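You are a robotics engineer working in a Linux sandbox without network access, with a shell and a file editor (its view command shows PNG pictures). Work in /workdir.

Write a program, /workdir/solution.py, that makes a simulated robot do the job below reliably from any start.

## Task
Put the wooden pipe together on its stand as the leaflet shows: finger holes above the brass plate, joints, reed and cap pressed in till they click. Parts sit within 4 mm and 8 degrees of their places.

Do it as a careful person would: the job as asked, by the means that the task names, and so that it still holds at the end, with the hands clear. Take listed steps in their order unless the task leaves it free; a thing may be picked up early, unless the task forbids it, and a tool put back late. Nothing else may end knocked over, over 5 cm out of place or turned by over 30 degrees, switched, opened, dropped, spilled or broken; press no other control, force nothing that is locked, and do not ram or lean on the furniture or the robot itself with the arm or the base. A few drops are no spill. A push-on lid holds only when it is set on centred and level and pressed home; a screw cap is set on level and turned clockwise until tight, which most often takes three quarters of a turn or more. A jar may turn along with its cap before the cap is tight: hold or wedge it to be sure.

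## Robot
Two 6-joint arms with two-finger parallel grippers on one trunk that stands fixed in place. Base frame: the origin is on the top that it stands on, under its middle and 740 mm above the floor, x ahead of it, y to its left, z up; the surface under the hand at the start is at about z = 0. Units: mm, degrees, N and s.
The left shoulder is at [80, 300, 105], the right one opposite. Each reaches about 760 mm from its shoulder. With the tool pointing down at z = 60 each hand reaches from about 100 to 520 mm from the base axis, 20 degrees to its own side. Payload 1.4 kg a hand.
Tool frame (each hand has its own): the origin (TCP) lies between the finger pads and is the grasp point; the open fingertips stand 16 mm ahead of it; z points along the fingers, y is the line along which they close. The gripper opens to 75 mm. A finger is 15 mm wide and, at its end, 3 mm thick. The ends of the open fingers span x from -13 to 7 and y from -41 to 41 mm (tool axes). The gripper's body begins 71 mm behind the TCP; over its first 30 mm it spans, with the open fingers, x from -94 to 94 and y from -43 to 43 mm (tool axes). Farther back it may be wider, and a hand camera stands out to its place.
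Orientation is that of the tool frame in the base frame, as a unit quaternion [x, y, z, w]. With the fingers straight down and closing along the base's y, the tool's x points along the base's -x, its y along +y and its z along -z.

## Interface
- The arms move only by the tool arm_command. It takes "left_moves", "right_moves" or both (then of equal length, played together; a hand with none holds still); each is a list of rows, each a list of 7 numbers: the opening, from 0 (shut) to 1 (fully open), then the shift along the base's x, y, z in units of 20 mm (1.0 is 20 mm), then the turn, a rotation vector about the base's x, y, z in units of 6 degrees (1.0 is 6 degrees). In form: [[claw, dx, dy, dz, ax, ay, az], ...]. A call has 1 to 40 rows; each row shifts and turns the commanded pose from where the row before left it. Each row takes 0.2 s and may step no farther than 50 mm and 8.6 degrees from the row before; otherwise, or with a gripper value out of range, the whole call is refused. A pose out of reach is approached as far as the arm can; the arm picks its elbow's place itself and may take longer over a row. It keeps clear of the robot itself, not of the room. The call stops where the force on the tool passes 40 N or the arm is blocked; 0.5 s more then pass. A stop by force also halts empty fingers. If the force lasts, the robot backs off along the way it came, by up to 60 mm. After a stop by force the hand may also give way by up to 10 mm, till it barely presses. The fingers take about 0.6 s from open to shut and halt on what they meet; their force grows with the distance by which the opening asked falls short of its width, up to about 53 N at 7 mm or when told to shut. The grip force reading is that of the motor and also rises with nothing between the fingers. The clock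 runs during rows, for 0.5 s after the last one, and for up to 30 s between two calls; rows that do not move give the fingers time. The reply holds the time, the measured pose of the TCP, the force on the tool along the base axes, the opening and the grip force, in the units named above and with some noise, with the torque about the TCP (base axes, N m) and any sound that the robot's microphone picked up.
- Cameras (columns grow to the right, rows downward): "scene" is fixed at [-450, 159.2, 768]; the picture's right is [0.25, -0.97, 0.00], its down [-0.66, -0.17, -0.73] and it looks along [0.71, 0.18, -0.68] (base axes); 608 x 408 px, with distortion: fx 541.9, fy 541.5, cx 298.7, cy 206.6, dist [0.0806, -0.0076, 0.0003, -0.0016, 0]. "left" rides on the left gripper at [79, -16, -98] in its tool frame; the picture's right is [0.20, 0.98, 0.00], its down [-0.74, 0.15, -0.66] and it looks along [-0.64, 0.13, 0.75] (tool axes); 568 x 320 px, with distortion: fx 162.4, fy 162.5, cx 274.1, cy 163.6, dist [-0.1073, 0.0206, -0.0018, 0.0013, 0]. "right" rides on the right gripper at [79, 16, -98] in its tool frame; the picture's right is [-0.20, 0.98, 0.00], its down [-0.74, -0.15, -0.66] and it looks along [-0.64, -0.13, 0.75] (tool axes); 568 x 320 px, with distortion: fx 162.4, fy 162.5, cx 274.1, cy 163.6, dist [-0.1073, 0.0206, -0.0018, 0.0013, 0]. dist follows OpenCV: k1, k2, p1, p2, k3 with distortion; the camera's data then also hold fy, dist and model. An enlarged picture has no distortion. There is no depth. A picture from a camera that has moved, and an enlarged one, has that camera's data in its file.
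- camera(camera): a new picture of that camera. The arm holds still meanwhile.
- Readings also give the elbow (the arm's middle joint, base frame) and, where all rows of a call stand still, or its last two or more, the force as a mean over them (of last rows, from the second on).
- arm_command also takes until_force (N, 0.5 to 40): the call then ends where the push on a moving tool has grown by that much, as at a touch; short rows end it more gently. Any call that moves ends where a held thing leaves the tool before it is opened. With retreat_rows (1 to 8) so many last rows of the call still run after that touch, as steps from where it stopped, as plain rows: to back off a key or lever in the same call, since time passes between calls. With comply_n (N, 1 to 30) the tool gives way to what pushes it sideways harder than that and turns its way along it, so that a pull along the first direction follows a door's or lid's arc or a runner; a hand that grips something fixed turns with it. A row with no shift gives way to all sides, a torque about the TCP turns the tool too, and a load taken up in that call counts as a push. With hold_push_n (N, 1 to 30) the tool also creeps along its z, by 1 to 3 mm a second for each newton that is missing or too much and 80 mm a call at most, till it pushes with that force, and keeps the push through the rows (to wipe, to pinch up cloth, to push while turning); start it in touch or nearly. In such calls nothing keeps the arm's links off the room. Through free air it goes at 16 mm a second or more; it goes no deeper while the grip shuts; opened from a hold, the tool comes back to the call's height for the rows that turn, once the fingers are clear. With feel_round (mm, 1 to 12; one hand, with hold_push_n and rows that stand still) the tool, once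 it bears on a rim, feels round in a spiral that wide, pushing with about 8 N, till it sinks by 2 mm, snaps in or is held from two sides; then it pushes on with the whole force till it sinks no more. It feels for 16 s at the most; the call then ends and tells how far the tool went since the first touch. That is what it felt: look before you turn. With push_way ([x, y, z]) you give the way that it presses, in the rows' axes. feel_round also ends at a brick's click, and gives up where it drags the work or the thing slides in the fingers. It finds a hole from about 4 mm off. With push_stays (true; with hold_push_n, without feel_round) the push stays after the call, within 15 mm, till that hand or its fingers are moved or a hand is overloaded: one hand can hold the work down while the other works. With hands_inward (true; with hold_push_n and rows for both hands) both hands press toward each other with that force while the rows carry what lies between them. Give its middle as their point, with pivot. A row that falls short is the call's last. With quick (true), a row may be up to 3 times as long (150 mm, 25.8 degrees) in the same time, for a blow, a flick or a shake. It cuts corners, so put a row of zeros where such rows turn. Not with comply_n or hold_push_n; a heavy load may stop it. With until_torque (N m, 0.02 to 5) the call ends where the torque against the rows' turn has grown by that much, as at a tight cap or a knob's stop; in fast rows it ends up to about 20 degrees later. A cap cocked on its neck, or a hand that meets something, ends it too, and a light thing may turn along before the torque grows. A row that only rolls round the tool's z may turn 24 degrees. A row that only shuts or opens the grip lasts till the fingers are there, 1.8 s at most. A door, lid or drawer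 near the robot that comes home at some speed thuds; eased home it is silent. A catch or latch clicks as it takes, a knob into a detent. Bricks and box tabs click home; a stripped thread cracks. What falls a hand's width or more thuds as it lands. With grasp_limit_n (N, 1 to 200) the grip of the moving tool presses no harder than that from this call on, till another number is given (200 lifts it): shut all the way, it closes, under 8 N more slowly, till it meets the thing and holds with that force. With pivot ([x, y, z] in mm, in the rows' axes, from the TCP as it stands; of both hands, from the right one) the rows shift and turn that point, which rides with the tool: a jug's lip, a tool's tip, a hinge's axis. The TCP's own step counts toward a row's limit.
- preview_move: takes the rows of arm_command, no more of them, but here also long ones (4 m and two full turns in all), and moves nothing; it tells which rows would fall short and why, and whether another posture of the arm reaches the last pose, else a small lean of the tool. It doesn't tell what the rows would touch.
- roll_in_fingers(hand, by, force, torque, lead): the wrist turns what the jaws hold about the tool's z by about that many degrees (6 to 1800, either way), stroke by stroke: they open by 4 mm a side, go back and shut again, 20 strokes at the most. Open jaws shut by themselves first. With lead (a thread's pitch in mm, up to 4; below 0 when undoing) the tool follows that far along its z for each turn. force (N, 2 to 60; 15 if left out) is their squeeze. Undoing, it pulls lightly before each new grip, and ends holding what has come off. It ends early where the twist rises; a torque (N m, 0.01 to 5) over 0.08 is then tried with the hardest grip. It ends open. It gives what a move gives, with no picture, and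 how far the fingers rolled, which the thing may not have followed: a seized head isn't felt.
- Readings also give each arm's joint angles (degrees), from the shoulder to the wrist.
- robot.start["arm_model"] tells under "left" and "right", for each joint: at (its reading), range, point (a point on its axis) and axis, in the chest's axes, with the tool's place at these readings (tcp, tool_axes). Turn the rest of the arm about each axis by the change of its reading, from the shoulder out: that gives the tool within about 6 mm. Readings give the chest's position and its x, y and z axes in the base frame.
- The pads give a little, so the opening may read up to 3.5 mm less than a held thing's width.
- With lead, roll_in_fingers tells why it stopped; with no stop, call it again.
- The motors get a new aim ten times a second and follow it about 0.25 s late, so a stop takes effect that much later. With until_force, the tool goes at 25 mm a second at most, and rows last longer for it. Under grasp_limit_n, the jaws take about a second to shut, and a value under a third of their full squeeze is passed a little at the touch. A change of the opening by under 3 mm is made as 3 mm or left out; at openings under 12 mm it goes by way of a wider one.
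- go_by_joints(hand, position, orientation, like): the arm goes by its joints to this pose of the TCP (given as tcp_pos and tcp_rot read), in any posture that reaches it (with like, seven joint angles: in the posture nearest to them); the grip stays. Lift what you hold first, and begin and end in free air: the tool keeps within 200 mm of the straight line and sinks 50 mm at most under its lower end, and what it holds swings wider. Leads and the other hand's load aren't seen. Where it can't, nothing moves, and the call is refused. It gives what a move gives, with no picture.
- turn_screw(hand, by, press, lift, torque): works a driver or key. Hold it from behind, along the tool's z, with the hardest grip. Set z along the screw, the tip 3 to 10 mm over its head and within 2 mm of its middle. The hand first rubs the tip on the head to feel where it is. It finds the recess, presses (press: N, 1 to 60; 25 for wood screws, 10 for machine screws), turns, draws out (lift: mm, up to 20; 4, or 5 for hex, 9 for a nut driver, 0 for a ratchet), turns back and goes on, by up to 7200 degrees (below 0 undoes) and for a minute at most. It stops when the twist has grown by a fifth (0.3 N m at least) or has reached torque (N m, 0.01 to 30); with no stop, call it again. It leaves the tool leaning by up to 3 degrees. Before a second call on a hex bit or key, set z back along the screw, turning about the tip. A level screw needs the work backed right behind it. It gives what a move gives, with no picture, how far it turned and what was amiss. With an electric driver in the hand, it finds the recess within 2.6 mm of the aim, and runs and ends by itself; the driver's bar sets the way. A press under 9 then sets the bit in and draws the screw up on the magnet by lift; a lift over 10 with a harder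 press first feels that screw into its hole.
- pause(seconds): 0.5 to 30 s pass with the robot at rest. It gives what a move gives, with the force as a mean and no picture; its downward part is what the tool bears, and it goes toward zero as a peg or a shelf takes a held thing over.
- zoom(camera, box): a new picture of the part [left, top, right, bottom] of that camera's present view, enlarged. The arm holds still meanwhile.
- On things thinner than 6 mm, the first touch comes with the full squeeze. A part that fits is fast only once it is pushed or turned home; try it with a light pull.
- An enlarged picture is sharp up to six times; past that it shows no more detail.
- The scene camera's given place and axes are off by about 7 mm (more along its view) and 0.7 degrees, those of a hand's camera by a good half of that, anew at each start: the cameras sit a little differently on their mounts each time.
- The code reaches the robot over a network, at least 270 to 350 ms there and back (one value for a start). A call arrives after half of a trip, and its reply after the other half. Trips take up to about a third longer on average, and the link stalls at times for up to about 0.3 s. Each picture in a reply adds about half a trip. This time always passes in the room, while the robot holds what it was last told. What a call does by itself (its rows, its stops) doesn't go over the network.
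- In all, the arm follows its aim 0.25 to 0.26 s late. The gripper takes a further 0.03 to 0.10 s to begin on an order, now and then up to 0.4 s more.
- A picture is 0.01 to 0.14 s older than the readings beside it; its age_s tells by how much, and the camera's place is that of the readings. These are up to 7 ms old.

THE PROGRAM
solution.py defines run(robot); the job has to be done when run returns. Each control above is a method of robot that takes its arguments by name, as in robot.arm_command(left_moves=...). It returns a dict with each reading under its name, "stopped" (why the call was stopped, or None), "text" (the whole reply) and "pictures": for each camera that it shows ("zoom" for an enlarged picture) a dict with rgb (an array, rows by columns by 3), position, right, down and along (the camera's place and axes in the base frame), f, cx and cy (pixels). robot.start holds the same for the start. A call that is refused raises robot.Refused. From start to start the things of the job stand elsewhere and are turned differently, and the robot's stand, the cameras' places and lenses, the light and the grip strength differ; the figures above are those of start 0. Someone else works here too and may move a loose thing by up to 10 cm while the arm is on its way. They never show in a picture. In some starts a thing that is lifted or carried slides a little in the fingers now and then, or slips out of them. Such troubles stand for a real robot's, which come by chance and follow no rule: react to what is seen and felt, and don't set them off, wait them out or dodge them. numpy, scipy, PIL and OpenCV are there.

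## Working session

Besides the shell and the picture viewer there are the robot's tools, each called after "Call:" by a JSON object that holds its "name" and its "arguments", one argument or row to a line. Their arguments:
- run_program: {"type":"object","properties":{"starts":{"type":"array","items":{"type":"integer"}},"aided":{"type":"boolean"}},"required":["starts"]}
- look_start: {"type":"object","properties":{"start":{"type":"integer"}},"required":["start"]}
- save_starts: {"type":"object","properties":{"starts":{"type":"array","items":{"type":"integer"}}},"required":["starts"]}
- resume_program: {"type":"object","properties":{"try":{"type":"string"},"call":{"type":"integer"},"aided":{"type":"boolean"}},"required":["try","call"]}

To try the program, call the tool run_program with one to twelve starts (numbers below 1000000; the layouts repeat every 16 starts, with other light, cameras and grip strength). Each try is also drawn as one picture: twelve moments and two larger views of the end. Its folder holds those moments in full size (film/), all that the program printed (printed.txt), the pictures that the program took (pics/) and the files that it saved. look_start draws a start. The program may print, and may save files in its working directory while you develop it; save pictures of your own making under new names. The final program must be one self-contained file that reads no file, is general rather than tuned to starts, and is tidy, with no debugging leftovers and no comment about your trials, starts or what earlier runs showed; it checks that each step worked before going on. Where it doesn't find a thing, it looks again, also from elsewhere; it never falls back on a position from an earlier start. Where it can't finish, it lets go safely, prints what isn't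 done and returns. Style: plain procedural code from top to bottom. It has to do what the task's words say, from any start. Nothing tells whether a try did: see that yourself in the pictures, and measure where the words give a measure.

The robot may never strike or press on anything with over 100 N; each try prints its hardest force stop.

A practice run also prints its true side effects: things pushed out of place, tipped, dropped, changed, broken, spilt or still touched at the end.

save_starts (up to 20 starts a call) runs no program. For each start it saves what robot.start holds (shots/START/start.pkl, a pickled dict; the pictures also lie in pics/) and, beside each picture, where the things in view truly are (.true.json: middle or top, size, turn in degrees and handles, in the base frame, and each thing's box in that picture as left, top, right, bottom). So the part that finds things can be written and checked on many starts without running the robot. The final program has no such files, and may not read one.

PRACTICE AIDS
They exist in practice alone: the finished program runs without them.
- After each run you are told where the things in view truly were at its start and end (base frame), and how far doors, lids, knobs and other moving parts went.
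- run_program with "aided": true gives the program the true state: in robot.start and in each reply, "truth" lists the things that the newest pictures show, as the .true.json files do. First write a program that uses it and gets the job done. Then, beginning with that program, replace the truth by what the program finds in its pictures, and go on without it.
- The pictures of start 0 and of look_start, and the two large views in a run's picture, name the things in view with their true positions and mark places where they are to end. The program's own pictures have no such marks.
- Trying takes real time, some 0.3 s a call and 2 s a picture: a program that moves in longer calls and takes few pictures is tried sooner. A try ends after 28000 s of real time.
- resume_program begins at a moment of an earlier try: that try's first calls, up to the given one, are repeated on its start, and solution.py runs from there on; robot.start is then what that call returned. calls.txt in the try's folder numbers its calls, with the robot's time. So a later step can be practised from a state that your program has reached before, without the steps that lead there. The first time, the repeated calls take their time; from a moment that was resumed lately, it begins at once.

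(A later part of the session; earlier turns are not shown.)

```bash
cd /workdir && cat src/g_find.py src/h_paths.py src/i_moves.py
```

```text
# ---------------------------------------------------------------- finding things

def shades(pic):
    """Brightness, redness and yellowness of each pixel, as logarithms and against the table's."""
    logs = np.log(cv2.GaussianBlur(pic.rgb.astype(np.float32), (0, 0), 1.0) + 12)
    values = logs @ np.array([[1 / 3, 1 / 3, 1 / 3], [1, -1, 0], [0, 1, -1]], np.float32).T
    few = values[::4, ::4].reshape(-1, 3)
    wood = few[(np.abs(few[:, 1] - 0.2) < 0.12) & (np.abs(few[:, 2] - 0.24) < 0.16)]
    return values - (np.median(wood, 0) if len(wood) > 200 else [np.median(few[:, 0]), 0.2, 0.24])


def colour_maps(pic):
    """For each colour, the chance that a pixel has it rather than the table's or another."""
    if pic.colours is None:
        values = shades(pic)
        odds = {name: (1 + np.square((values - np.float32(mean)) / np.float32(spread)).sum(2) / 10) ** -6.5
                / np.float32(np.prod(spread)) for name, (mean, spread) in COLOURS.items()}
        pic.colours = {name: odds[name] / (odds[name] + odds["table"] * (name != "table") + 4) for name in odds}
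        ink = cv2.morphologyEx(values[..., 0], cv2.MORPH_BLACKHAT, np.ones((9, 9))) > 0.5
        pic.colours["white"] *= np.minimum(1, 40 * cv2.GaussianBlur(np.float32(ink), (0, 0), 16))
    return pic.colours


def free_pixels(w, pic, name):
    """A mask without the robot and without the other things that are known."""
    to_camera = inverse(camera_of(w, pic.joints, pic.by_hand))
    mask = np.ones(pic.rgb.shape[:2], np.float32)
    for ball in placed(to_camera, robot_balls(w, pic.joints, pic.opening)):
        if ball[2] > ball[3] + 15:
            cv2.circle(mask, pixels(pic, ball[:3]).astype(int).tolist(), int(ball[3] * pic.focal / ball[2]), 0, -1)
    for other in w.things:
        corners = carry(to_camera @ place_of(w, other), SHAPES[other].corners)
        corners = corners[corners[:, 2] > 10]
        if other != name and not (other == "rack" and name in RACKED) and len(corners):
            cv2.fillConvexPoly(mask, cv2.convexHull(pixels(pic, corners).astype(np.int32)), 0)
    return mask


def colour_match(pic, name, seen, mask=1):
    """How well a pose has the thing's colours inside and the table's around it."""
    form, maps = SHAPES[name], colour_maps(pic)

    def mean(image, points):
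        return sample(image * mask, pixels(pic, carry(seen, points))).mean(-1)

    colour, points = form.paint[0]
    match = mean(maps[colour], points) * (0.4 + 0.6 * mean(maps["table"] * (1 - maps[colour]), form.halo)
                                          - 0.4 * mean(maps[colour], form.halo))
    for colour, points in form.paint[1:]:
        match = match * (0.6 + 0.4 * mean(maps[colour], points))
    return match


def proposals(w, pic, name, rest, centre, radius, mask):
    """The few poses within radius of centre at which the colours fit best."""
    form, to_camera = SHAPES[name], inverse(camera_of(w, pic.joints, pic.by_hand))
    colour, points = form.paint[0]
    anchor = carry(rest, points[len(points) // 2:])[0]
    step, far = np.clip(form.size / 12, 2.5, 15), radius + form.size
    places = patch(*(np.arange(c - far, c + far, step) for c in centre[:2]), anchor[2])
    places = places[sample(colour_maps(pic)[colour] * mask, pixels(pic, carry(to_camera, places))) > 0.5]
    round_about = rest[2, 2] > 0.9 and form.turned
    yaws = np.arange(0, 360, 60 if round_about else 6 if form.size > 200 else 15)
    poses = pose(np.eye(3), places)[:, None] @ turn(Z, yaws) @ shift(*-anchor) @ rest
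    poses = poses.reshape(-1, 4, 4)
    middles = carry(poses, [form.middle])[:, 0]
    keep = np.linalg.norm(middles[:, :2] - centre[:2], axis=1) < radius
    keep &= within(pic, pixels(pic, carry(to_camera, middles)), 8)
    poses, middles = poses[keep], middles[keep]
    match = np.concatenate([colour_match(pic, name, to_camera @ part, mask)
                            for part in np.array_split(poses, len(poses) // 20000 + 1)])
    best = []
    while len(match) and match.max() > 0.15 and len(best) < (16 if form.size > 200 else 4):
        k = match.argmax()
        best.append(poses[k])
        alike = round_about | ((poses[:, :3, :3] * poses[k, :3, :3]).sum((1, 2)) > 2.7)
        match[alike & (np.linalg.norm(middles - middles[k], axis=1) < min(form.size / 2, 40))] = 0
    return best


def seek(w, pic, name, centre, radius, rests):
    """The best fit of a thing that rests within radius of centre, with its merit; or None."""
    mask, camera, form = free_pixels(w, pic, name), camera_of(w, pic.joints, pic.by_hand), SHAPES[name]
    slack = [3 + form.size / 20] * 2 + [0.5, 0.5, 0.5, 10]

    def fitted(T):
        fit = fit_outline(w, pic, name, *expect(w, pic, new_spot(name, T, slack)), farthest=12)
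        if fit and fit.share > (0.6 if form.size > 60 or name in RACKED else 0.8):
            fit.colour = colour_match(pic, name, fit.seen, mask)
            fit.merit = fit.score + fit.grain + 0.7 * fit.colour
            middle = carry(camera @ fit.seen, [form.middle])[0]
            yaw = gap(camera @ fit.seen, T)[5]
            fit.pose = shift(*middle[:2], 0) @ turn(Z, yaw) @ shift(*-carry(T, [form.middle])[0, :2], 0) @ T
            return fit
        return None

    fits = [fitted(T) for rest in rests for T in proposals(w, pic, name, rest, centre, radius, mask)]
    for _ in range(2):
        fits = sorted(filter(None, fits), key=lambda fit: -fit.merit)
        fits += [fitted(fit.pose) for fit in fits[:2]]
    return max(filter(None, fits), key=lambda fit: fit.merit, default=None)
# ---------------------------------------------------------------- keeping clear

MAST = [lathe((0, 0), (50, 0), (50, 110), (0, 110)),
        block(np.r_[ring(28, 100), ring(150, 700) - [105, 0, 0]])]
PEDESTAL = [lathe((0, -105), (45, -105), (45, 40), (0, 40)), block(mirrored((40, 105, -105), (40, 105, -47)))]
EASEL = [block(np.r_[on_board([-212, 212], [0, 300], 2), patch([-212, 212], [100], [0, 262])]),
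         block(patch([-2000, 2000], [130, 900], [-50, 1500]))]  # and the wall behind it
TIPS = np.tile(FINGER[:, 2] > -12, 2)


def room(solids, T, balls):
    """The gap between each ball and the nearest of these solids."""
    at = (balls[..., :3] - T[:3, 3]) @ T[:3, :3]
    gaps = [np.full(at.shape[:-1], np.inf)]
    for solid in solids:
        if "walls" in solid:
            side = np.stack([np.hypot(at[..., 0], at[..., 1]), at[..., 2]], -1)
            gaps.append((side @ solid["walls"][:, :2].T + solid["walls"][:, 2]).max(-1))
        elif "planes" in solid:
            gaps.append((at @ solid["planes"][:, :3].T + solid["planes"][:, 3]).max(-1))
    return np.min(gaps, 0) - balls[..., 3]


def room_about(w, balls, but=()):
    """The gap between each ball and the things on the table, the mast and the other arm."""
    gaps = room([*MAST, w.idle_box], shift(*w.errors[BASE][:3]), balls)
    standing = {name: place_of(w, name) for name in w.things if not spot_of(w, name).held}
    for name, T in {**w.lost, **standing}.items():
        form = SHAPES[name]
        if name == "leaflet":
            gaps = np.minimum(gaps, room(EASEL, T, balls))
        elif name not in but:
            near = np.linalg.norm(balls[..., :3] - carry(T, [form.middle])[0], axis=-1) < form.size + balls[..., 3] + 40
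            gaps[near] = np.minimum(gaps[near], room(form.solids, T, balls[near]))
    return gaps


def room_from_arm(chain, balls):
    """The gap between each ball and the arm's own pedestal and upper arm."""
    at = (balls[..., :3] - chain[:, 1, None, :3, 3]) @ chain[:, 1, :3, :3]
    at[..., 2] -= np.clip(at[..., 2], 0, 240)
    return np.minimum(room(PEDESTAL, shift(*chain[0, 0, :3, 3]), balls), np.linalg.norm(at, axis=-1) - 42 - balls[..., 3])


def clearance(w, joints, opening):
    """For a row of postures, the room of the fingertips and of all the rest."""
    chain, read = true_frames(w, joints), frames(joints, w.base)
    parts = [finger_balls(opening)]
    for name in w.things:
        if spot_of(w, name).held:
            corners = carry(spot_of(w, name).pose, SHAPES[name].corners)
            parts.append(np.c_[corners, np.ones(len(corners))])
    balls = np.concatenate([placed(chain[:, -1], np.concatenate(parts)), body_balls(w, chain)], 1)
    gaps = room_about(w, balls)
    upper, hand = len(UPPER_ARM), len(UPPER_ARM) + len(FOREARM)
    gaps[:, :-upper] = np.minimum(gaps[:, :-upper], balls[:, :-upper, 2] - balls[:, :-upper, 3] - w.floor)
    own = np.minimum(room_from_arm(chain, balls[:, :-hand]).min(1) + 8,
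                     2 * room_from_arm(read, placed(read[:, -1], np.r_[parts[0], GRIPPER])).min(1))
    tips = np.r_[TIPS, np.zeros(gaps.shape[1] - len(TIPS), bool)]
    return gaps[:, tips].min(1), np.min([gaps[:, ~tips].min(1), own, wrist_radius(joints) / 3 - 8], 0)


def route(w, goal, margin):
    """Postures from the present one to goal that keep clear, by a lazily checked road map; or None."""
    ends = np.array([w.joints, goal])
    weights = np.array([1, 1, 0.8, 0.5, 0.4, 0.25])
    tight = np.minimum(*clearance(w, ends, w.opening)) - 1

    def free(joints):
        away = np.linalg.norm((joints[:, None] - ends) * weights, axis=2)
        return np.minimum(*clearance(w, joints, w.opening)) > np.minimum(margin, (tight + margin / 10 * away).min(1))

    def free_line(a, b):
        return free(np.linspace(a, b, int(np.linalg.norm((b - a) * weights) / 1.5) + 3)[1:-1]).all()

    if free_line(*ends):
        return list(ends)
    share = np.clip(w.random.uniform(-0.4, 1.4, (400, 1)), 0, 1)
    tools = true_tool(w, ends[0] + share * (ends[1] - ends[0]))
    lifts = w.random.normal([0, 0, 90, 0, 0, 0], [50, 50, 60, 10, 10, 10], (400, 6)) * w.random.uniform(0.3, 1.2, (400, 1))
    lifted = joints_for(w, moved(tools, lifts))
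    tucked = (ends[0] + share * (ends[1] - ends[0])) * [1, 0.3, 0.3, 0.3, 0.5, 1] + [0, -20, 55, 30, 0, 0]
    nodes = np.r_[lifted, tucked + w.random.normal(0, 15, (400, 6))]
    nodes = w.random.permutation(nodes[leeway(nodes) > 2])
    nodes = np.r_[ends, nodes[free(nodes)][:150]]
    costs = np.linalg.norm((nodes[:, None] - nodes) * weights, axis=2) ** 1.5 + 25
    checked = set()
    for _ in range(400):
        came_from = dijkstra(costs, indices=0, return_predecessors=True)[1]
        if came_from[1] < 0:
            break
        path = [1]
        while path[0]:
            path.insert(0, came_from[path[0]])
        for a, b in zip(path, path[1:]):
            if (a, b) not in checked and not free_line(nodes[a], nodes[b]):
                costs[a, b] = costs[b, a] = 0
                break
            checked.add((a, b))
        else:
            kept = [0]
            while kept[-1] < len(path) - 1:
                i = kept[-1]
                kept.append(next(j for j in range(len(path) - 1, i, -1)
                                 if j == i + 1 or free_line(nodes[path[i]], nodes[path[j]])))
            return [nodes[path[i]] for i in kept]
    return None
# ---------------------------------------------------------------- moving

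MOST_LEAD = np.array([9, 9, 9, 2.5, 2.5, 2.5])  # how far the aim may lie off to make up for friction


def tool_read(reply, hand):
    return pose(Rotation.from_quat(reply[hand + "_tcp_rot"]).as_matrix(), reply[hand + "_tcp_pos"])


def take_reading(w, reply):
    w.read = tool_read(reply, w.hand)
    w.joints = solve_joints(w.read, w.base)
    w.opening, w.force = reply[w.hand + "_width"], np.array(reply[w.hand + "_ft_force"])
    if any(sound in reply["text"].partition("heard")[2] for sound in ("snap", "click")):
        w.clicked.add(w.part)
    for line in reply["text"].split("\n"):  #DEV
        if line and not line.startswith(("left", "right", "chest", "t:", "stops so")): dbg('TEXT', line[:200])  #DEV


def as_read(w, joints):
    return frames(joints, w.base)[..., -1, :, :]


def lag(w):
    return np.clip(gap(w.aimed, w.read), -MOST_LEAD, MOST_LEAD)


def strain(w, aimed):
    """How far an aim lies from the tool. Past 1 the robot drops it between two calls."""
    return (np.linalg.norm(gap(aimed, w.read).reshape(2, 3), axis=1) / [100, 25]).max()


def rows_for(w, aims, stride):
    """Rows that lead the commanded pose through these poses."""
    rows = []
    for before, after in zip([w.aimed, *aims], aims):
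        step = gap(after, before)
        count = int(max(np.linalg.norm(step[:3]) / stride, np.linalg.norm(step[3:]) / 8)) + 1
        rows += [[w.claw, *(step[:3] / 20 / count).tolist(), *(step[3:] / 6 / count).tolist()]] * count
    return rows


def command(w, postures, stride=45, lead=np.zeros(6), **options):
    """Moves through joint postures; false if the arm was stopped or fell short."""
    if not np.isfinite(postures).all():
        return False
    aims = moved(as_read(w, np.array(postures)), lead)
    rows, w.aimed = rows_for(w, aims, stride), aims[-1]
    for first in range(0, len(rows), 40):
        reply = w.robot.arm_command(**{w.hand + "_moves": rows[first:first + 40]}, **options)
        take_reading(w, reply)
        if reply["stopped"] or "out of reach" in reply["text"]:
            break
    else:
        if strain(w, w.aimed) < 0.98:
            return True
    w.aimed = w.read
    return False


def in_reach(w, postures):
    """Whether the robot, which keeps clear of itself, would follow these postures."""
    rows = rows_for(w, as_read(w, np.array(postures)), 45)
    return "fall short" not in w.robot.preview_move(**{w.hand + "_moves": rows[:40]})["text"]


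def set_fingers(w, opening, **options):
    w.claw = float(np.clip(opening / 75, 0, 1))
    command(w, [w.joints] * 2, lead=gap(w.aimed, as_read(w, w.joints)), **options)


def travel(w, goal):
    """Goes to a posture by a clear way; false if there is none or the arm does not get there."""
    if leeway(goal) < 0:
        return False
    for margin in w.margin * np.array([1, 0.7, 0.4]):
        path = route(w, goal, margin)
        if path is None:
            continue
        postures = []
        for a, b in zip(path, path[1:]):
            tools = as_read(w, np.linspace(a, b, 9))
            steps = gap(tools[1:], tools[:-1]).reshape(8, 2, 3)
            count = int(np.linalg.norm(steps, axis=2).max(0) @ [8 / 40, 8 / 14] * (w.margin / margin) ** 0.5) + 2
            share = np.linspace(0, 1, count + 1)[1:, None]
            postures += list(a + (b - a) * (share + share * share * (3 - 2 * share)) / 2)
        if in_reach(w, postures):
            done = command(w, postures)
            if wrist_radius(np.array(path)).min() < 80:  # the hand creeps on after passing near the arm's axis
                take_reading(w, w.robot.pause(seconds=2))
            if done and strain(w, w.aimed) < 0.3:
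                return True
            break
    if strain(w, w.aimed) >= 0.3:
        w.aimed = w.read
    w.refused.append(goal)
    return False


def straight(w, tool, stride=8, **options):
    """Moves the tool straight to a true pose."""
    start = true_tool(w, w.joints)
    step = gap(tool, start)
    count = int(max(np.linalg.norm(step[:3]) / stride, np.linalg.norm(step[3:]) / 4)) + 1
    postures = joints_for(w, moved(start, np.linspace(0, 1, count + 1)[1:, None] * step))
    return leeway(postures).min() > -1 and command(w, postures, lead=0.8 * lag(w), **options)


def home_in(w, tool, tolerance=0.7, tries=4):
    """Takes out what friction leaves between the tool and its goal."""
    goal = joints_for(w, tool)
    wish = as_read(w, goal)
    for _ in range(tries):
        if np.linalg.norm(gap(wish, w.read)[:3]) < tolerance:
            break
        command(w, [goal], lead=np.clip(gap(w.aimed, wish) + 0.7 * gap(wish, w.read), -MOST_LEAD, MOST_LEAD))


def reach(w, tool, stride=8, tolerance=0.7):
    """Goes straight and exactly to a tool pose; false if it does not get there."""
    done = straight(w, tool, stride)
    if done:
        home_in(w, tool, tolerance)
    return done and np.linalg.norm(gap(tool, true_tool(w, w.joints))[:3]) < 5


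def torques(w, joints):
    """N m at each joint for a newton that the tool pushes down."""
    chain = frames(joints, w.base)
    return -np.degrees(joint_twists(chain, chain[..., -1, :3, 3])[..., Z, :]) / 1000
```

```bash
cd /workdir && cat src/j_look.py src/k_close.py
```

```text
# ---------------------------------------------------------------- looking

ON_TABLE = (60, 60, 0.3, 0.4, 0.4, 30)
IN_HAND = (3, 0.4, 3, 1, 5, 1)
ON_PIPE = (3, 3, 3, 2, 2, 5)
WIDE_VIEW = np.array([[-1.1, -1.05, 1], [1.1, -1.05, 1], [-1.1, 0.1, 1], [1.1, 0.1, 1]])


def picture(w, points=None, camera=None):
    """An enlarged picture round some points, by default from the hand and of the table before it."""
    camera = camera or w.hand
    lens = w.lenses[camera]
    size = np.array(lens["rgb"].shape[1::-1], float)
    if points is None and camera == "scene":
        box = [0, 0, *size]
    else:
        rays = WIDE_VIEW if points is None else carry(inverse(camera_of(w, w.joints, camera != "scene")), points)
        rays = np.clip(rays[:, :2] / np.maximum(rays[:, 2:], 1), -1.5, 1.5)
        square = (rays ** 2).sum(1, keepdims=True)
        uv = rays * (1 + square * (lens["dist"][0] + square * lens["dist"][1])) * lens["f"] + [lens["cx"], lens["cy"]]
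        half = size / 2 * np.clip(((np.ptp(uv, axis=0) + 12 * (points is not None)) / size).max(), 1 / 6, 0.75)
        centre = np.clip((uv.min(0) + uv.max(0)) / 2, half, size - half)
        box = [*(centre - half), *(centre + half)]
    reply = w.robot.zoom(camera=camera, box=[round(float(v), 1) for v in box])
    return read_picture(w, reply["pictures"]["zoom"], camera != "scene")


def corners_of(w, name, border=0):
    corners = carry(place_of(w, name), SHAPES[name].corners)
    return corners + border * unit(corners - corners.mean(0))


def middle_of(w, name):
    return carry(place_of(w, name), [SHAPES[name].middle])[0]


def keep(w, name, fit):
    fit.spot = w.things[name]
    spot_of(w, name).views += 1
    w.sightings.append(fit)


def refind(w, pic, name, expected, spread):
    """Fits a thing whose place in the picture is unsure, from where its colours fit best; or None."""
    guesses = moved(expected, w.random.multivariate_normal(np.zeros(6), 2 * spread, 2000))
    best = np.argsort(-colour_match(pic, name, guesses))[:6]
    fit = max((fit_outline(w, pic, name, guess, spread, farthest=12) for guess in guesses[best]), key=quality)
    return fit if quality(fit) > 1 and fit.share > 0.5 and colour_match(pic, name, fit.seen) > 0.3 else None


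def observe(w, pic):
    """Refines the estimate with the known things that show, and gives their names."""
    seen = []
    for name in 2 * sorted(w.things, key=lambda name: (name == "leaflet", name != "stand", -SHAPES[name].size)):
        expected, spread = expect(w, pic, spot_of(w, name))
        points, _, share = shown_edges(w, pic, name, expected)
        if name in seen or share < 0.25 or SHAPES[name].size * pic.focal < 12 * np.linalg.norm(expected[:3, 3]):
            continue
        if swim(pic, expected, spread, carry(expected, points).mean(0)) < (35 if name == "leaflet" else 14):
            fit = fit_outline(w, pic, name, expected, spread)
        else:
            fit = refind(w, pic, name, expected, spread) if name not in ("leaflet", "rack") else None
        if quality(fit) > 0.8:
            keep(w, name, fit)
            seen.append(name)
            adjust(w)
    return seen


def discover(w, pic, names):
    """Notes those of the named things that are found in a picture. What was handled may have fallen over."""
    for name in sorted(set(names) - set(w.things), key=lambda name: -SHAPES[name].size):
        rests = SHAPES[name].rests if name in w.handled else SHAPES[name].rests[:1]
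        if name in RACKED and name not in w.handled:
            fit = "rack" in w.things and seek(w, pic, name, middle_of(w, "rack"), 70, rests)
        elif pic.by_hand:
            fit = seek(w, pic, name, w.base[:3, 3], 640, rests)
        else:
            fit = seek(w, pic, name, np.array([300, 0, 0]), 750, rests)
        if fit: dbg('seek', name, fit.merit, fit.score, fit.grain, fit.colour, fit.share, fit.pose)  #DEV
        if fit and fit.merit > (1.15 if name in RACKED else 1.3) and fit.colour > 0.2:
            note(w, name, fit.pose, ON_TABLE)
            keep(w, name, fit)
            adjust(w)


def go_look(w, target, distance, merit):
    """Brings the hand's camera about that far from a point, to the best place by merit(joints, camera)."""
    count, draw = 4000, w.random.uniform
    azimuth = bearing(target - w.base[:3, 3]) + draw(-110, 110, count)
    tools = aim(azimuth, draw(0, 80, count)) @ turn(Z, draw(-70, 70, count))
    rays = unit(np.c_[draw(-0.7, 0.7, count), draw(-0.65, -0.3, count), np.ones(count)])
    tools[:, :3, 3] = target - carry(tools @ w.mount, (rays * distance * draw(0.9, 1.3, (count, 1)))[:, None])[:, 0]
    joints = joints_for(w, tools)
    joints = joints[(leeway(joints) > 5) & (wrist_radius(joints) > 85)]
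    if not len(joints):
        return False
    cameras = camera_of(w, joints)
    score = merit(joints, cameras[:, :3, 3]) - 0.002 * np.abs(joints - w.joints).sum(1)
    order, tries = np.argsort(-score), 0
    for part in np.array_split(order, len(order) // 100 + 1):
        for k in part[np.minimum(*clearance(w, joints[part], w.opening)) > w.margin + 3]:
            line = np.linspace(cameras[k, :3, 3], target, 12)[:-1]
            apart = np.linalg.norm(line - target, axis=1) > 70
            if (room_about(w, np.c_[line, np.full(11, 12)][apart]) > 0).all():
                if travel(w, joints[k]):
                    return True
                tries += 1
                if tries > 4:
                    return False
    return False


def news(w, name):
    """Merit of a view: how unsure the thing's pose in it is."""
    spot = spot_of(w, name)

    def merit(joints, _):
        by_errors, by_pose = predict(w, joints, True, spot.pose, False)[1:]
        by_errors = by_errors - by_pose @ spot.coupling
        weight = np.diag([3, 3, 1, 2, 2, 2])
        return np.linalg.slogdet(np.eye(6) + weight @ by_errors @ w.spread @ flip(by_errors) @ weight)[1] / 2

    return merit


def from_side(target, azimuth, elevation):
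    """Merit of a view: how near it is to a direction."""
    wish = (turn(Z, azimuth) @ turn(Y, -elevation))[:3, 0]
    return lambda _, eyes: 4 * unit(eyes - target) @ wish


def search(w, names, centre, width, views):
    """Looks over the table, most of all within width of centre, till the named things are found."""
    cells = patch(*(np.arange(c - 620, c + 621, 40) for c in w.base[:2, 3]), 0)
    distance = np.linalg.norm(cells[:, :2] - w.base[:2, 3], axis=1)
    clear = room_about(w, np.c_[cells, np.zeros(len(cells))], SHAPES) > 0
    cells = cells[(distance < 620) & (distance > 70) & clear]
    need = 1 / (1 + (np.linalg.norm(cells[:, :2] - centre[:2], axis=1) / width) ** 4)
    nearby = np.linalg.norm(cells[:, None] - cells, axis=2) < 110
    for _ in range(views):
        missing = set(names) - set(w.things)
        if not missing:
            break
        k = np.argmax(nearby @ need)
        target = middle_of(w, "rack") if "rack" in w.things and missing <= set(RACKED) - w.handled else cells[k]
        need[nearby[k]] *= 0.7
        if go_look(w, target, 280, from_side(target, w.random.uniform(0, 360), 75)):
            pic = picture(w)
            observe(w, pic)
            discover(w, pic, missing)
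            at = carry(inverse(camera_of(w, pic.joints)), cells)
            shown = within(pic, pixels(pic, at), 15) * sample(free_pixels(w, pic, None), pixels(pic, at))
            need *= 1 - 0.85 * shown * (np.linalg.norm(at, axis=1) < 430)
    return set(names) <= set(w.things)


def calibrate(w):
    """Looks at the stand from postures that tell most about the arm; false if it keeps showing elsewhere than expected."""
    pics = []
    for _ in range(12):
        if len(pics) < 8 and go_look(w, middle_of(w, "stand"), 260, news(w, "stand")):
            pic = picture(w)
            if "stand" in observe(w, pic):
                pics.append(pic)
            discover(w, pic, SHAPES)
    choose_twin(w, "stand", pics)
    return len(pics) > 5
# ---------------------------------------------------------------- looking closely

def quality(fit):
    return fit.score + fit.grain if fit and fit.count > 20 else 0


def loose_fit(w, pic, name, T):
    spot = spot_of(w, name)
    slack = np.minimum(spot.slack, [5, 5, 5, 10, 10, 10])
    return fit_outline(w, pic, name, *expect(w, pic, new_spot(name, T, slack, spot.held)))


def recheck(w, pic, name):
    """Finds a thing again that may have shifted a little; false if it does not show there."""
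    spot = spot_of(w, name)
    expected, spread = expect(w, pic, spot)
    near, far = fit_outline(w, pic, name, expected, spread), loose_fit(w, pic, name, spot.pose)
    fit = far if quality(far) > quality(near) + 0.1 else near
    if quality(fit) < 0.8:
        dbg('recheck', name, 'hand' if pic.by_hand else 'scene', 'FAIL', quality(near), quality(far), fit and fit.count)  #DEV
        return False
    miss = fit.offset - gap(expected, fit.about)
    surprise = miss @ np.linalg.solve(spread + np.linalg.inv(fit.information), miss)
    before = place_of(w, name)  #DEV
    if surprise > 20:
        note(w, name, spot.pose, spot.slack, spot.held)
    keep(w, name, fit)
    adjust(w)
    dbg('recheck', name, 'hand' if pic.by_hand else 'scene', quality(near), quality(far), fit.count, 'surprise', surprise, gap(place_of(w, name), before))  #DEV
    return True


def check(w, names, points=None):
    """Looks at things with the hand's camera and, if it can, the scene's; true if each shows in one."""
    seen = set()
    for name in names[:1] if points is not None else names:
        region = corners_of(w, name, 8) if points is None else points
        for camera in (w.hand, "scene"):
            eye = camera_of(w, w.joints, camera != "scene")
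            lens = w.lenses[camera]
            at = carry(inverse(eye), region)
            inside = (np.abs(at[:, :2]) < at[:, 2:] * [lens["cx"], lens["cy"]] / lens["f"]).all(1)
            if camera != "scene" or np.mean(inside & in_sight(w, name, region, eye[:3, 3], w.joints, w.opening)) > 0.2:
                pic = picture(w, region, camera)
                seen |= {other for other in ([name] if points is None else names) if recheck(w, pic, other)}
    return seen >= set(names)


def choose_twin(w, name, pics):
    """Settles which way round a nearly symmetric thing is."""
    if name not in TWINS or not pics:
        return
    spot = spot_of(w, name)
    fits = [[loose_fit(w, pic, name, spot.pose @ twin) for pic in pics] for twin in TWINS[name]]
    merits = [sum(quality(fit) + colour_match(pic, name, fit.seen) for fit, pic in zip(row, pics) if fit)
              for row in fits]
    best = int(np.argmax(merits))
    dbg('twins', name, ' '.join('%.2f' % m for m in merits))  #DEV
    if best:
        note(w, name, spot.pose @ TWINS[name][best], spot.slack, spot.held)
        for fit in fits[best]:
            if quality(fit) > 0.8:
                keep(w, name, fit)
        adjust(w)


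def spin_estimate(w, name, angle):
    spot, spin = spot_of(w, name), turn(Z, angle)
    spot.pose, spot.guess = spot.pose @ spin, spot.guess @ spin
    for fit in w.sightings:
        if fit.spot == w.things[name]:
            fit.about = fit.about @ spin


def find_holes(w, pic, name):
    """Turns the estimate of a joint to where its finger holes show; false if they don't."""
    fit = fit_outline(w, pic, name, *expect(w, pic, spot_of(w, name)))
    if quality(fit) < 0.8:
        return False
    camera, angles = camera_of(w, pic.joints, pic.by_hand), np.arange(0, 360, 1.0)
    spots = turn(Z, angles[:, None]) @ shift(0, -np.array(HOLES[name])[:, 0], np.array(HOLES[name])[:, 1])
    disc = ring(2.2, 0, 8)[:, [0, 2, 1]]
    points = carry(spots, np.r_[disc, disc / 2, disc / 2 + 7 * UP, disc / 2 - 7 * UP])
    uv = pixels(pic, carry(fit.seen, points.reshape(-1, 3))).reshape(points.shape[:-1] + (2,))
    light = 2 * np.log(sample(pic.tones, uv)[..., 0] + 1)
    contrast = np.minimum(light[..., 16:24].mean(-1), light[..., 24:].mean(-1)) - light[..., :16].mean(-1)
    centres = spots[..., :3, 3]
    facing = (unit(inverse(fit.seen)[:3, 3] - centres) * -spots[..., :3, 1]).sum(-1)
    shown = in_sight(w, name, carry(camera @ fit.seen, centres.reshape(-1, 3)), camera[:3, 3],
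                     pic.joints, pic.opening).reshape(facing.shape)
    shown &= (facing > 0.2) & within(pic, uv).all(-1)
    dark = (contrast * shown).sum(1) / np.maximum(shown.sum(1), 2)
    k = dark.argmax()
    dbg('holes', name, k, dark[k], facing[k].mean(), shown[k].sum())  #DEV
    if dark[k] < 0.6 or facing[k].mean() < 0.35:
        if dark[k] < 0.3 and (shown[0] * facing[0]).mean() > 0.55:
            w.faced.discard(name)
        return False
    around = np.arange(-20, 21)
    angle = k + np.average(around, weights=np.maximum(dark[(k + around) % 360] - 0.6 * dark[k], 0))
    spin_estimate(w, name, angle)
    w.faced.add(name)
    dbg('holes at', wrap(angle), 'yaw', bearing(place_of(w, name)[:3, 0]), 'stand', bearing(place_of(w, "stand")[:3, 0]))  #DEV
    return True


def inspect(w, name, elevation=55):
    """Looks at a thing from two sides; false if it is not where it was."""
    pics, there, azimuth = [], False, bearing(w.base[:3, 3] - middle_of(w, name))
    for side in (-50, 50, 0):
        target = middle_of(w, name)
        if len(pics) < 2 and go_look(w, target, 130 + SHAPES[name].size, from_side(target, azimuth + side, elevation)):
            pic = picture(w, corners_of(w, name, 12))
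            there = recheck(w, pic, name)
            if there:
                pics.append(pic)
                if name in HOLES and name not in w.faced:
                    find_holes(w, pic, name)
    choose_twin(w, name, pics)
    if name == "reed" and len(pics) == 2:
        w.faced.add(name)
    return there


def forget(w, name):
    """A thing is not where it should be. Till it is found the arm keeps off that place, or the table under the hand."""
    w.lost[name] = shift(0, 0, -middle_of(w, name)[2] * spot_of(w, name).held) @ place_of(w, name)
    w.faced.discard(name)
    del w.things[name]
```

```bash
cd /workdir && cat src/l_grasp.py src/z_run.py
```

```text
# ---------------------------------------------------------------- grasping

AZIMUTHS = np.arange(5, 360, 10)
BACK, SPARE = 45, 16  # the fingers come from so far back, so much wider than the part


def grasps(name, spins):
    """Tool poses in a part's frame: a row for each direction round it, a column for each style."""
    tilt, height, roll = grid(np.arange(0, 121, 7.5), HOLDS[name].heights, [0, 180])
    x, z = HOLDS[name].pinch
    styles = shift(0, 0, height) @ aim(0, tilt) @ turn(Z, roll) @ shift(-x, 0, -z)
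    tips = placed(styles, FINGER[FINGER[:, 2] > -12])
    lift = np.clip(HOLDS[name].lowest - (tips[..., 2] - tips[..., 3]).min(1), 0, 4.5)
    return turn(Z, np.asarray(spins)[:, None]) @ shift(0, 0, lift) @ styles


def steady(grips):
    """Whether the fingers close 15 degrees off the reed's flat side. Taken otherwise, it may roll between them."""
    return np.abs(np.abs(grips[..., 1, 1]) - np.cos(np.radians(15))) < 0.01


def ease(w, name, T, grips, rise, any_side=False):
    """How well the hand can come, take a part at T and rise, for each grasp; -inf where it can't."""
    trial = SimpleNamespace(**{**vars(w), "things": dict(w.things), "spots": list(w.spots)})
    note(trial, name, T, ON_PIPE)
    tools = T @ grips
    joints = joints_for(w, np.array([tools, tools @ shift(0, 0, -BACK), shift(0, 0, rise) @ tools]))
    play = leeway(joints).min(0)
    reached, out = play > 3, np.full(play.shape, -np.inf)
    if reached.any():
        joints = joints[:, reached]
        gaps = clearance(trial, joints.reshape(-1, 6), HOLDS[name].width + SPARE)
        tips, rest = np.reshape(gaps, (2, 3, -1)).min(1)
        cost = 2 * np.exp(-play[reached] / 10) + np.exp(-tips / 2) + 3 * np.exp(-rest / 6) + np.abs(joints[0, :, 4]) / 150
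        for posture in w.refused:
            cost += 2 * np.exp(-np.linalg.norm(joints - posture, axis=2).min(0) / 25)
        least = np.clip(rest[tips > -0.5].max(initial=-99) - 2, -11, 3)  # less room will do where there is no more
        out[reached] = np.where((tips > -0.5) & (rest > least), -cost, -np.inf)
    if name == "reed" and not any_side:  # fingers that reach up along its blade would pinch the blade's edges
        out -= np.where(steady(grips), 0, np.where(grips[..., 2, 0] < 0.7, np.inf, 3))
    return out


def strength(w, tools):
    """Merit of tool poses for pressing down: the joints give little, and their aims stay in range."""
    joints = joints_for(w, tools)
    give = GIVE * torques(w, joints)
    merit = sum(0.4 * (leeway(joints + force * give) > 0) for force in range(16, 41, 4)) - 2.8
    return merit - np.nan_to_num(np.abs(give).sum(-1))


def spins_for(T):
    """From where a part can be taken: all round if it stands, else from above."""
    return AZIMUTHS if abs(T[2, 2]) > 0.7 else [bearing(-T[2, :3])]


def holding(w, name):
    return -5 < w.opening - HOLDS[name].width < 3


def take(w, name, grip):
    """Closes the fingers on a part, after a last look; false if it has moved or is not between them."""
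    before = place_of(w, name)
    set_fingers(w, HOLDS[name].width + SPARE)
    if not travel(w, joints_for(w, before @ grip @ shift(0, 0, -BACK))) or not check(w, [name]):
        return False
    tool = place_of(w, name) @ grip
    if np.abs(gap(tool, before @ grip)).max() > 8:
        return False
    if straight(w, tool @ shift(0, 0, -BACK + 12)) and reach(w, tool):
        set_fingers(w, 0, grasp_limit_n=HOLDS[name].squeeze)
        dbg('gripped', w.opening, gap(true_tool(w, w.joints), tool))  #DEV
        if holding(w, name):
            held = inverse(true_tool(w, w.joints)) @ place_of(w, name)
            note(w, name, shift(0, -carry(held, [UP * HOLDS[name].heights[0]])[0, 1], 0) @ held, IN_HAND, held=True)
            w.handled.add(name)
            return True
    w.refused.append(joints_for(w, tool))
    back_off(w, name)
    return False


def back_off(w, name):
    set_fingers(w, HOLDS[name].width + SPARE)
    straight(w, true_tool(w, w.joints) @ shift(0, 0, -BACK), 6)


def yaw_of(T):
    return bearing(T[..., :3, 0])


def wished_yaw(w, name):
    """The thick joint has to face as the stand does, and what it carries as it does."""
    return yaw_of(place_of(w, "thick joint" if name in RACKED else "stand"))


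def facing_error(w, name, yaw):
    """How far a part with that yaw has yet to turn."""
    return wrap(wished_yaw(w, name) - yaw, 180 if name == "reed" else 360)


def place_for(w, name, height, yaw=0):
    """The part upright at a height over the foot of what it goes on."""
    under = place_of(w, STEPS[name].on)
    top = carry(under, [UP * SHAPES[STEPS[name].on].height])[0]
    return shift(*top[:2], under[2, 3] + height) @ turn(Z, yaw)


def room_for(w, name, places):
    corners = SHAPES[name].corners
    return room_about(w, placed(places, np.c_[corners, np.zeros(len(corners))]), [name]).min(-1)


def free_places(w, name, T):
    """The part resting as at T, at clear places between those where things have stood."""
    form, count = SHAPES[name], 400
    corners = w.table[w.random.integers(len(w.table), size=(count, 3))]
    x, y = (w.random.dirichlet([1, 1, 1], count)[..., None] * corners).sum(1).T
    T = shift(*-carry(T, [form.middle])[0, :2], -carry(T, form.corners)[:, 2].min()) @ T
    places = shift(x, y, 0) @ turn(Z, w.random.uniform(0, 360, count)) @ T
    return places[room_for(w, name, places) > 30]


def plan_carry(w, name):
    """The best grasp, and either the yaw that the part gets on the pipe or a better place to take it from."""
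    T, rule = place_of(w, name), STEPS[name]
    spins = spins_for(T)
    grips = grasps(name, spins)
    taking = ease(w, name, T, grips, 40)
    seated = place_for(w, name, rule.seat, wished_yaw(w, name))
    putting = ease(w, name, seated, grasps(name, AZIMUTHS), rule.entry - rule.seat + 20)
    putting -= 0.4 * np.abs(grips[0, :, 2, 2] + 0.85) + 0.5 * (grips[0, :, 2, 0] > 0.1)
    if rule.clicks and name not in HOLES:
        putting += strength(w, seated @ grasps(name, AZIMUTHS))
    yaws = wished_yaw(w, name) + AZIMUTHS - np.array(spins)[:, None]
    merit = taking[:, None] + putting
    if name in w.faced:
        errors = np.abs(facing_error(w, name, yaws))[..., None]
        merit -= np.sqrt(errors) / 20 + 0.6 * (errors > 1) * (name in RACKED)
    i, j, k = np.unravel_index(merit.argmax(), merit.shape)
    dbg('plan', name, merit.max(), 'pick', taking[i, k], 'put', putting[j, k], 'spin', spins[i], 'az', AZIMUTHS[j], 'tilt', np.degrees(np.arccos(-grips[0, k, 2, 2])), 'roll', k % 2 * 180, 'h', HOLDS[name].heights[k // 2 % len(HOLDS[name].heights)], 'feasible', np.isfinite(taking).sum(), np.isfinite(putting).sum())  #DEV
    best, plan = merit.max() + 0.5, None
    if np.isfinite(best):
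        plan = SimpleNamespace(grip=grips[i, k], yaw=yaws[i, j], relay=None)
    if best > -4 or (plan and name in RACKED):
        return plan
    for place in free_places(w, name, T)[:60 if len(spins) == 1 else 8]:
        there = ease(w, name, place, grips, 40)
        merit = taking + there + (there + putting.max(0)).max()
        if merit.max() > best:
            best, plan = merit.max(), SimpleNamespace(grip=grips.reshape(-1, 4, 4)[merit.argmax()], relay=place)
    dbg('relay', best, plan and plan.relay)  #DEV
    return plan
# ---------------------------------------------------------------- the job

def begin(robot, hand):
    """All that is known at the start, for working with one hand."""
    start, other = robot.start, {"left": "right", "right": "left"}[hand]
    bases = {"left": shift(60, 300, 105), "right": shift(60, -300, 105)}
    w = SimpleNamespace(
        robot=robot, hand=hand, base=bases[hand], aimed=tool_read(start, hand), claw=1.0, lenses=start["pictures"],
        mount=inverse(tool_read(start, hand)) @ given_pose(start["pictures"][hand]),
        scene=given_pose(start["pictures"]["scene"]), random=np.random.default_rng(0),
        part=None, clicked=set(), handled=set(), refused=[], floor=120, margin=20)
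    take_reading(w, start)
    clear_estimate(w)
    chain = frames(solve_joints(tool_read(start, other), bases[other]), bases[other])
    w.idle = np.r_[placed(chain[-1], finger_balls(75)), body_balls(w, chain)]
    ends = (w.idle[:, :3] - w.idle[:, 3:]).min(0) * [1, 1, 0], (w.idle[:, :3] + w.idle[:, 3:]).max(0)
    w.idle_box = block(patch(*np.transpose(ends)))
    return w


def overview(w):
    """Finds the large things in the scene's picture, and gives the middle of the work place."""
    discover(w, picture(w, camera="scene"), ["leaflet", "stand", "rack", "bell"])
    places = [carry(place_of(w, name), [[0, -300 * (name == "leaflet"), 0]])[0] for name in w.things]
    return np.mean(places or [w.base[:3, 3] + [250, 0, 0]], axis=0)


def survey(w, centre):
    """Calibrates the arm and finds all things, from high above them at first; false if that fails."""
    straight(w, shift(0, 0, 150 - true_tool(w, w.joints)[2, 3]) @ true_tool(w, w.joints), 15)
    for _ in range(4):
        if search(w, ["leaflet", "stand"], centre, 250, 20) and calibrate(w):
            break
        clear_estimate(w)
        centre = overview(w)
    else:
        return False
    for _ in range(3):
        w.floor = 0 if search(w, SHAPES, centre, 300, 20) else 70
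        for name in [name for name in w.things if name != "leaflet" and spot_of(w, name).views < 2]:
            if not inspect(w, name):
                forget(w, name)
                del w.lost[name]
    w.floor, w.margin = 0, 15
    w.table = np.array([middle_of(w, name)[:2] for name in w.things if name != "leaflet"])
    return True


def step_back(w):
    """Lets go of what the hand may still hold, and takes the hand well away from everything."""
    for name in [name for name in w.things if spot_of(w, name).held]:
        let_go(w, name)
    if "stand" in w.things:
        postures = np.clip(w.random.normal(w.joints, 30, (2000, 6)), LOW + 10, HIGH - 10)
        away = np.linalg.norm((true_tool(w, postures) - place_of(w, "stand"))[:, :2, 3], axis=1)
        merit = (np.minimum(np.minimum(*clearance(w, postures, w.opening)), 60) + np.minimum(away, 180) / 3
                 - np.abs(postures - w.joints).sum(1) / 20)
        for posture in postures[np.argsort(-merit)[:8]]:
            if travel(w, posture):
                break


def run(robot):
    for hand in ("left", "right"):
        w = begin(robot, hand)
        centre = overview(w)
        if centre[1] * w.base[1, 3] > 0:  # the things lie before this hand
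            break
    undone = list(STEPS)
    try:
        if survey(w, centre) and make_room(w):
            while undone and fit_part(w, undone[0]):
                undone.pop(0)
            if not undone and not straighten(w):
                undone.append("setting the pipe straight")
    except robot.Refused as refusal:
        print("The robot refused a move:", refusal)
        w.aimed = w.read
    step_back(w)
    print("Not done: " + ", ".join(undone) + "." if undone else "The pipe is together.")
    return w  #DEV
```

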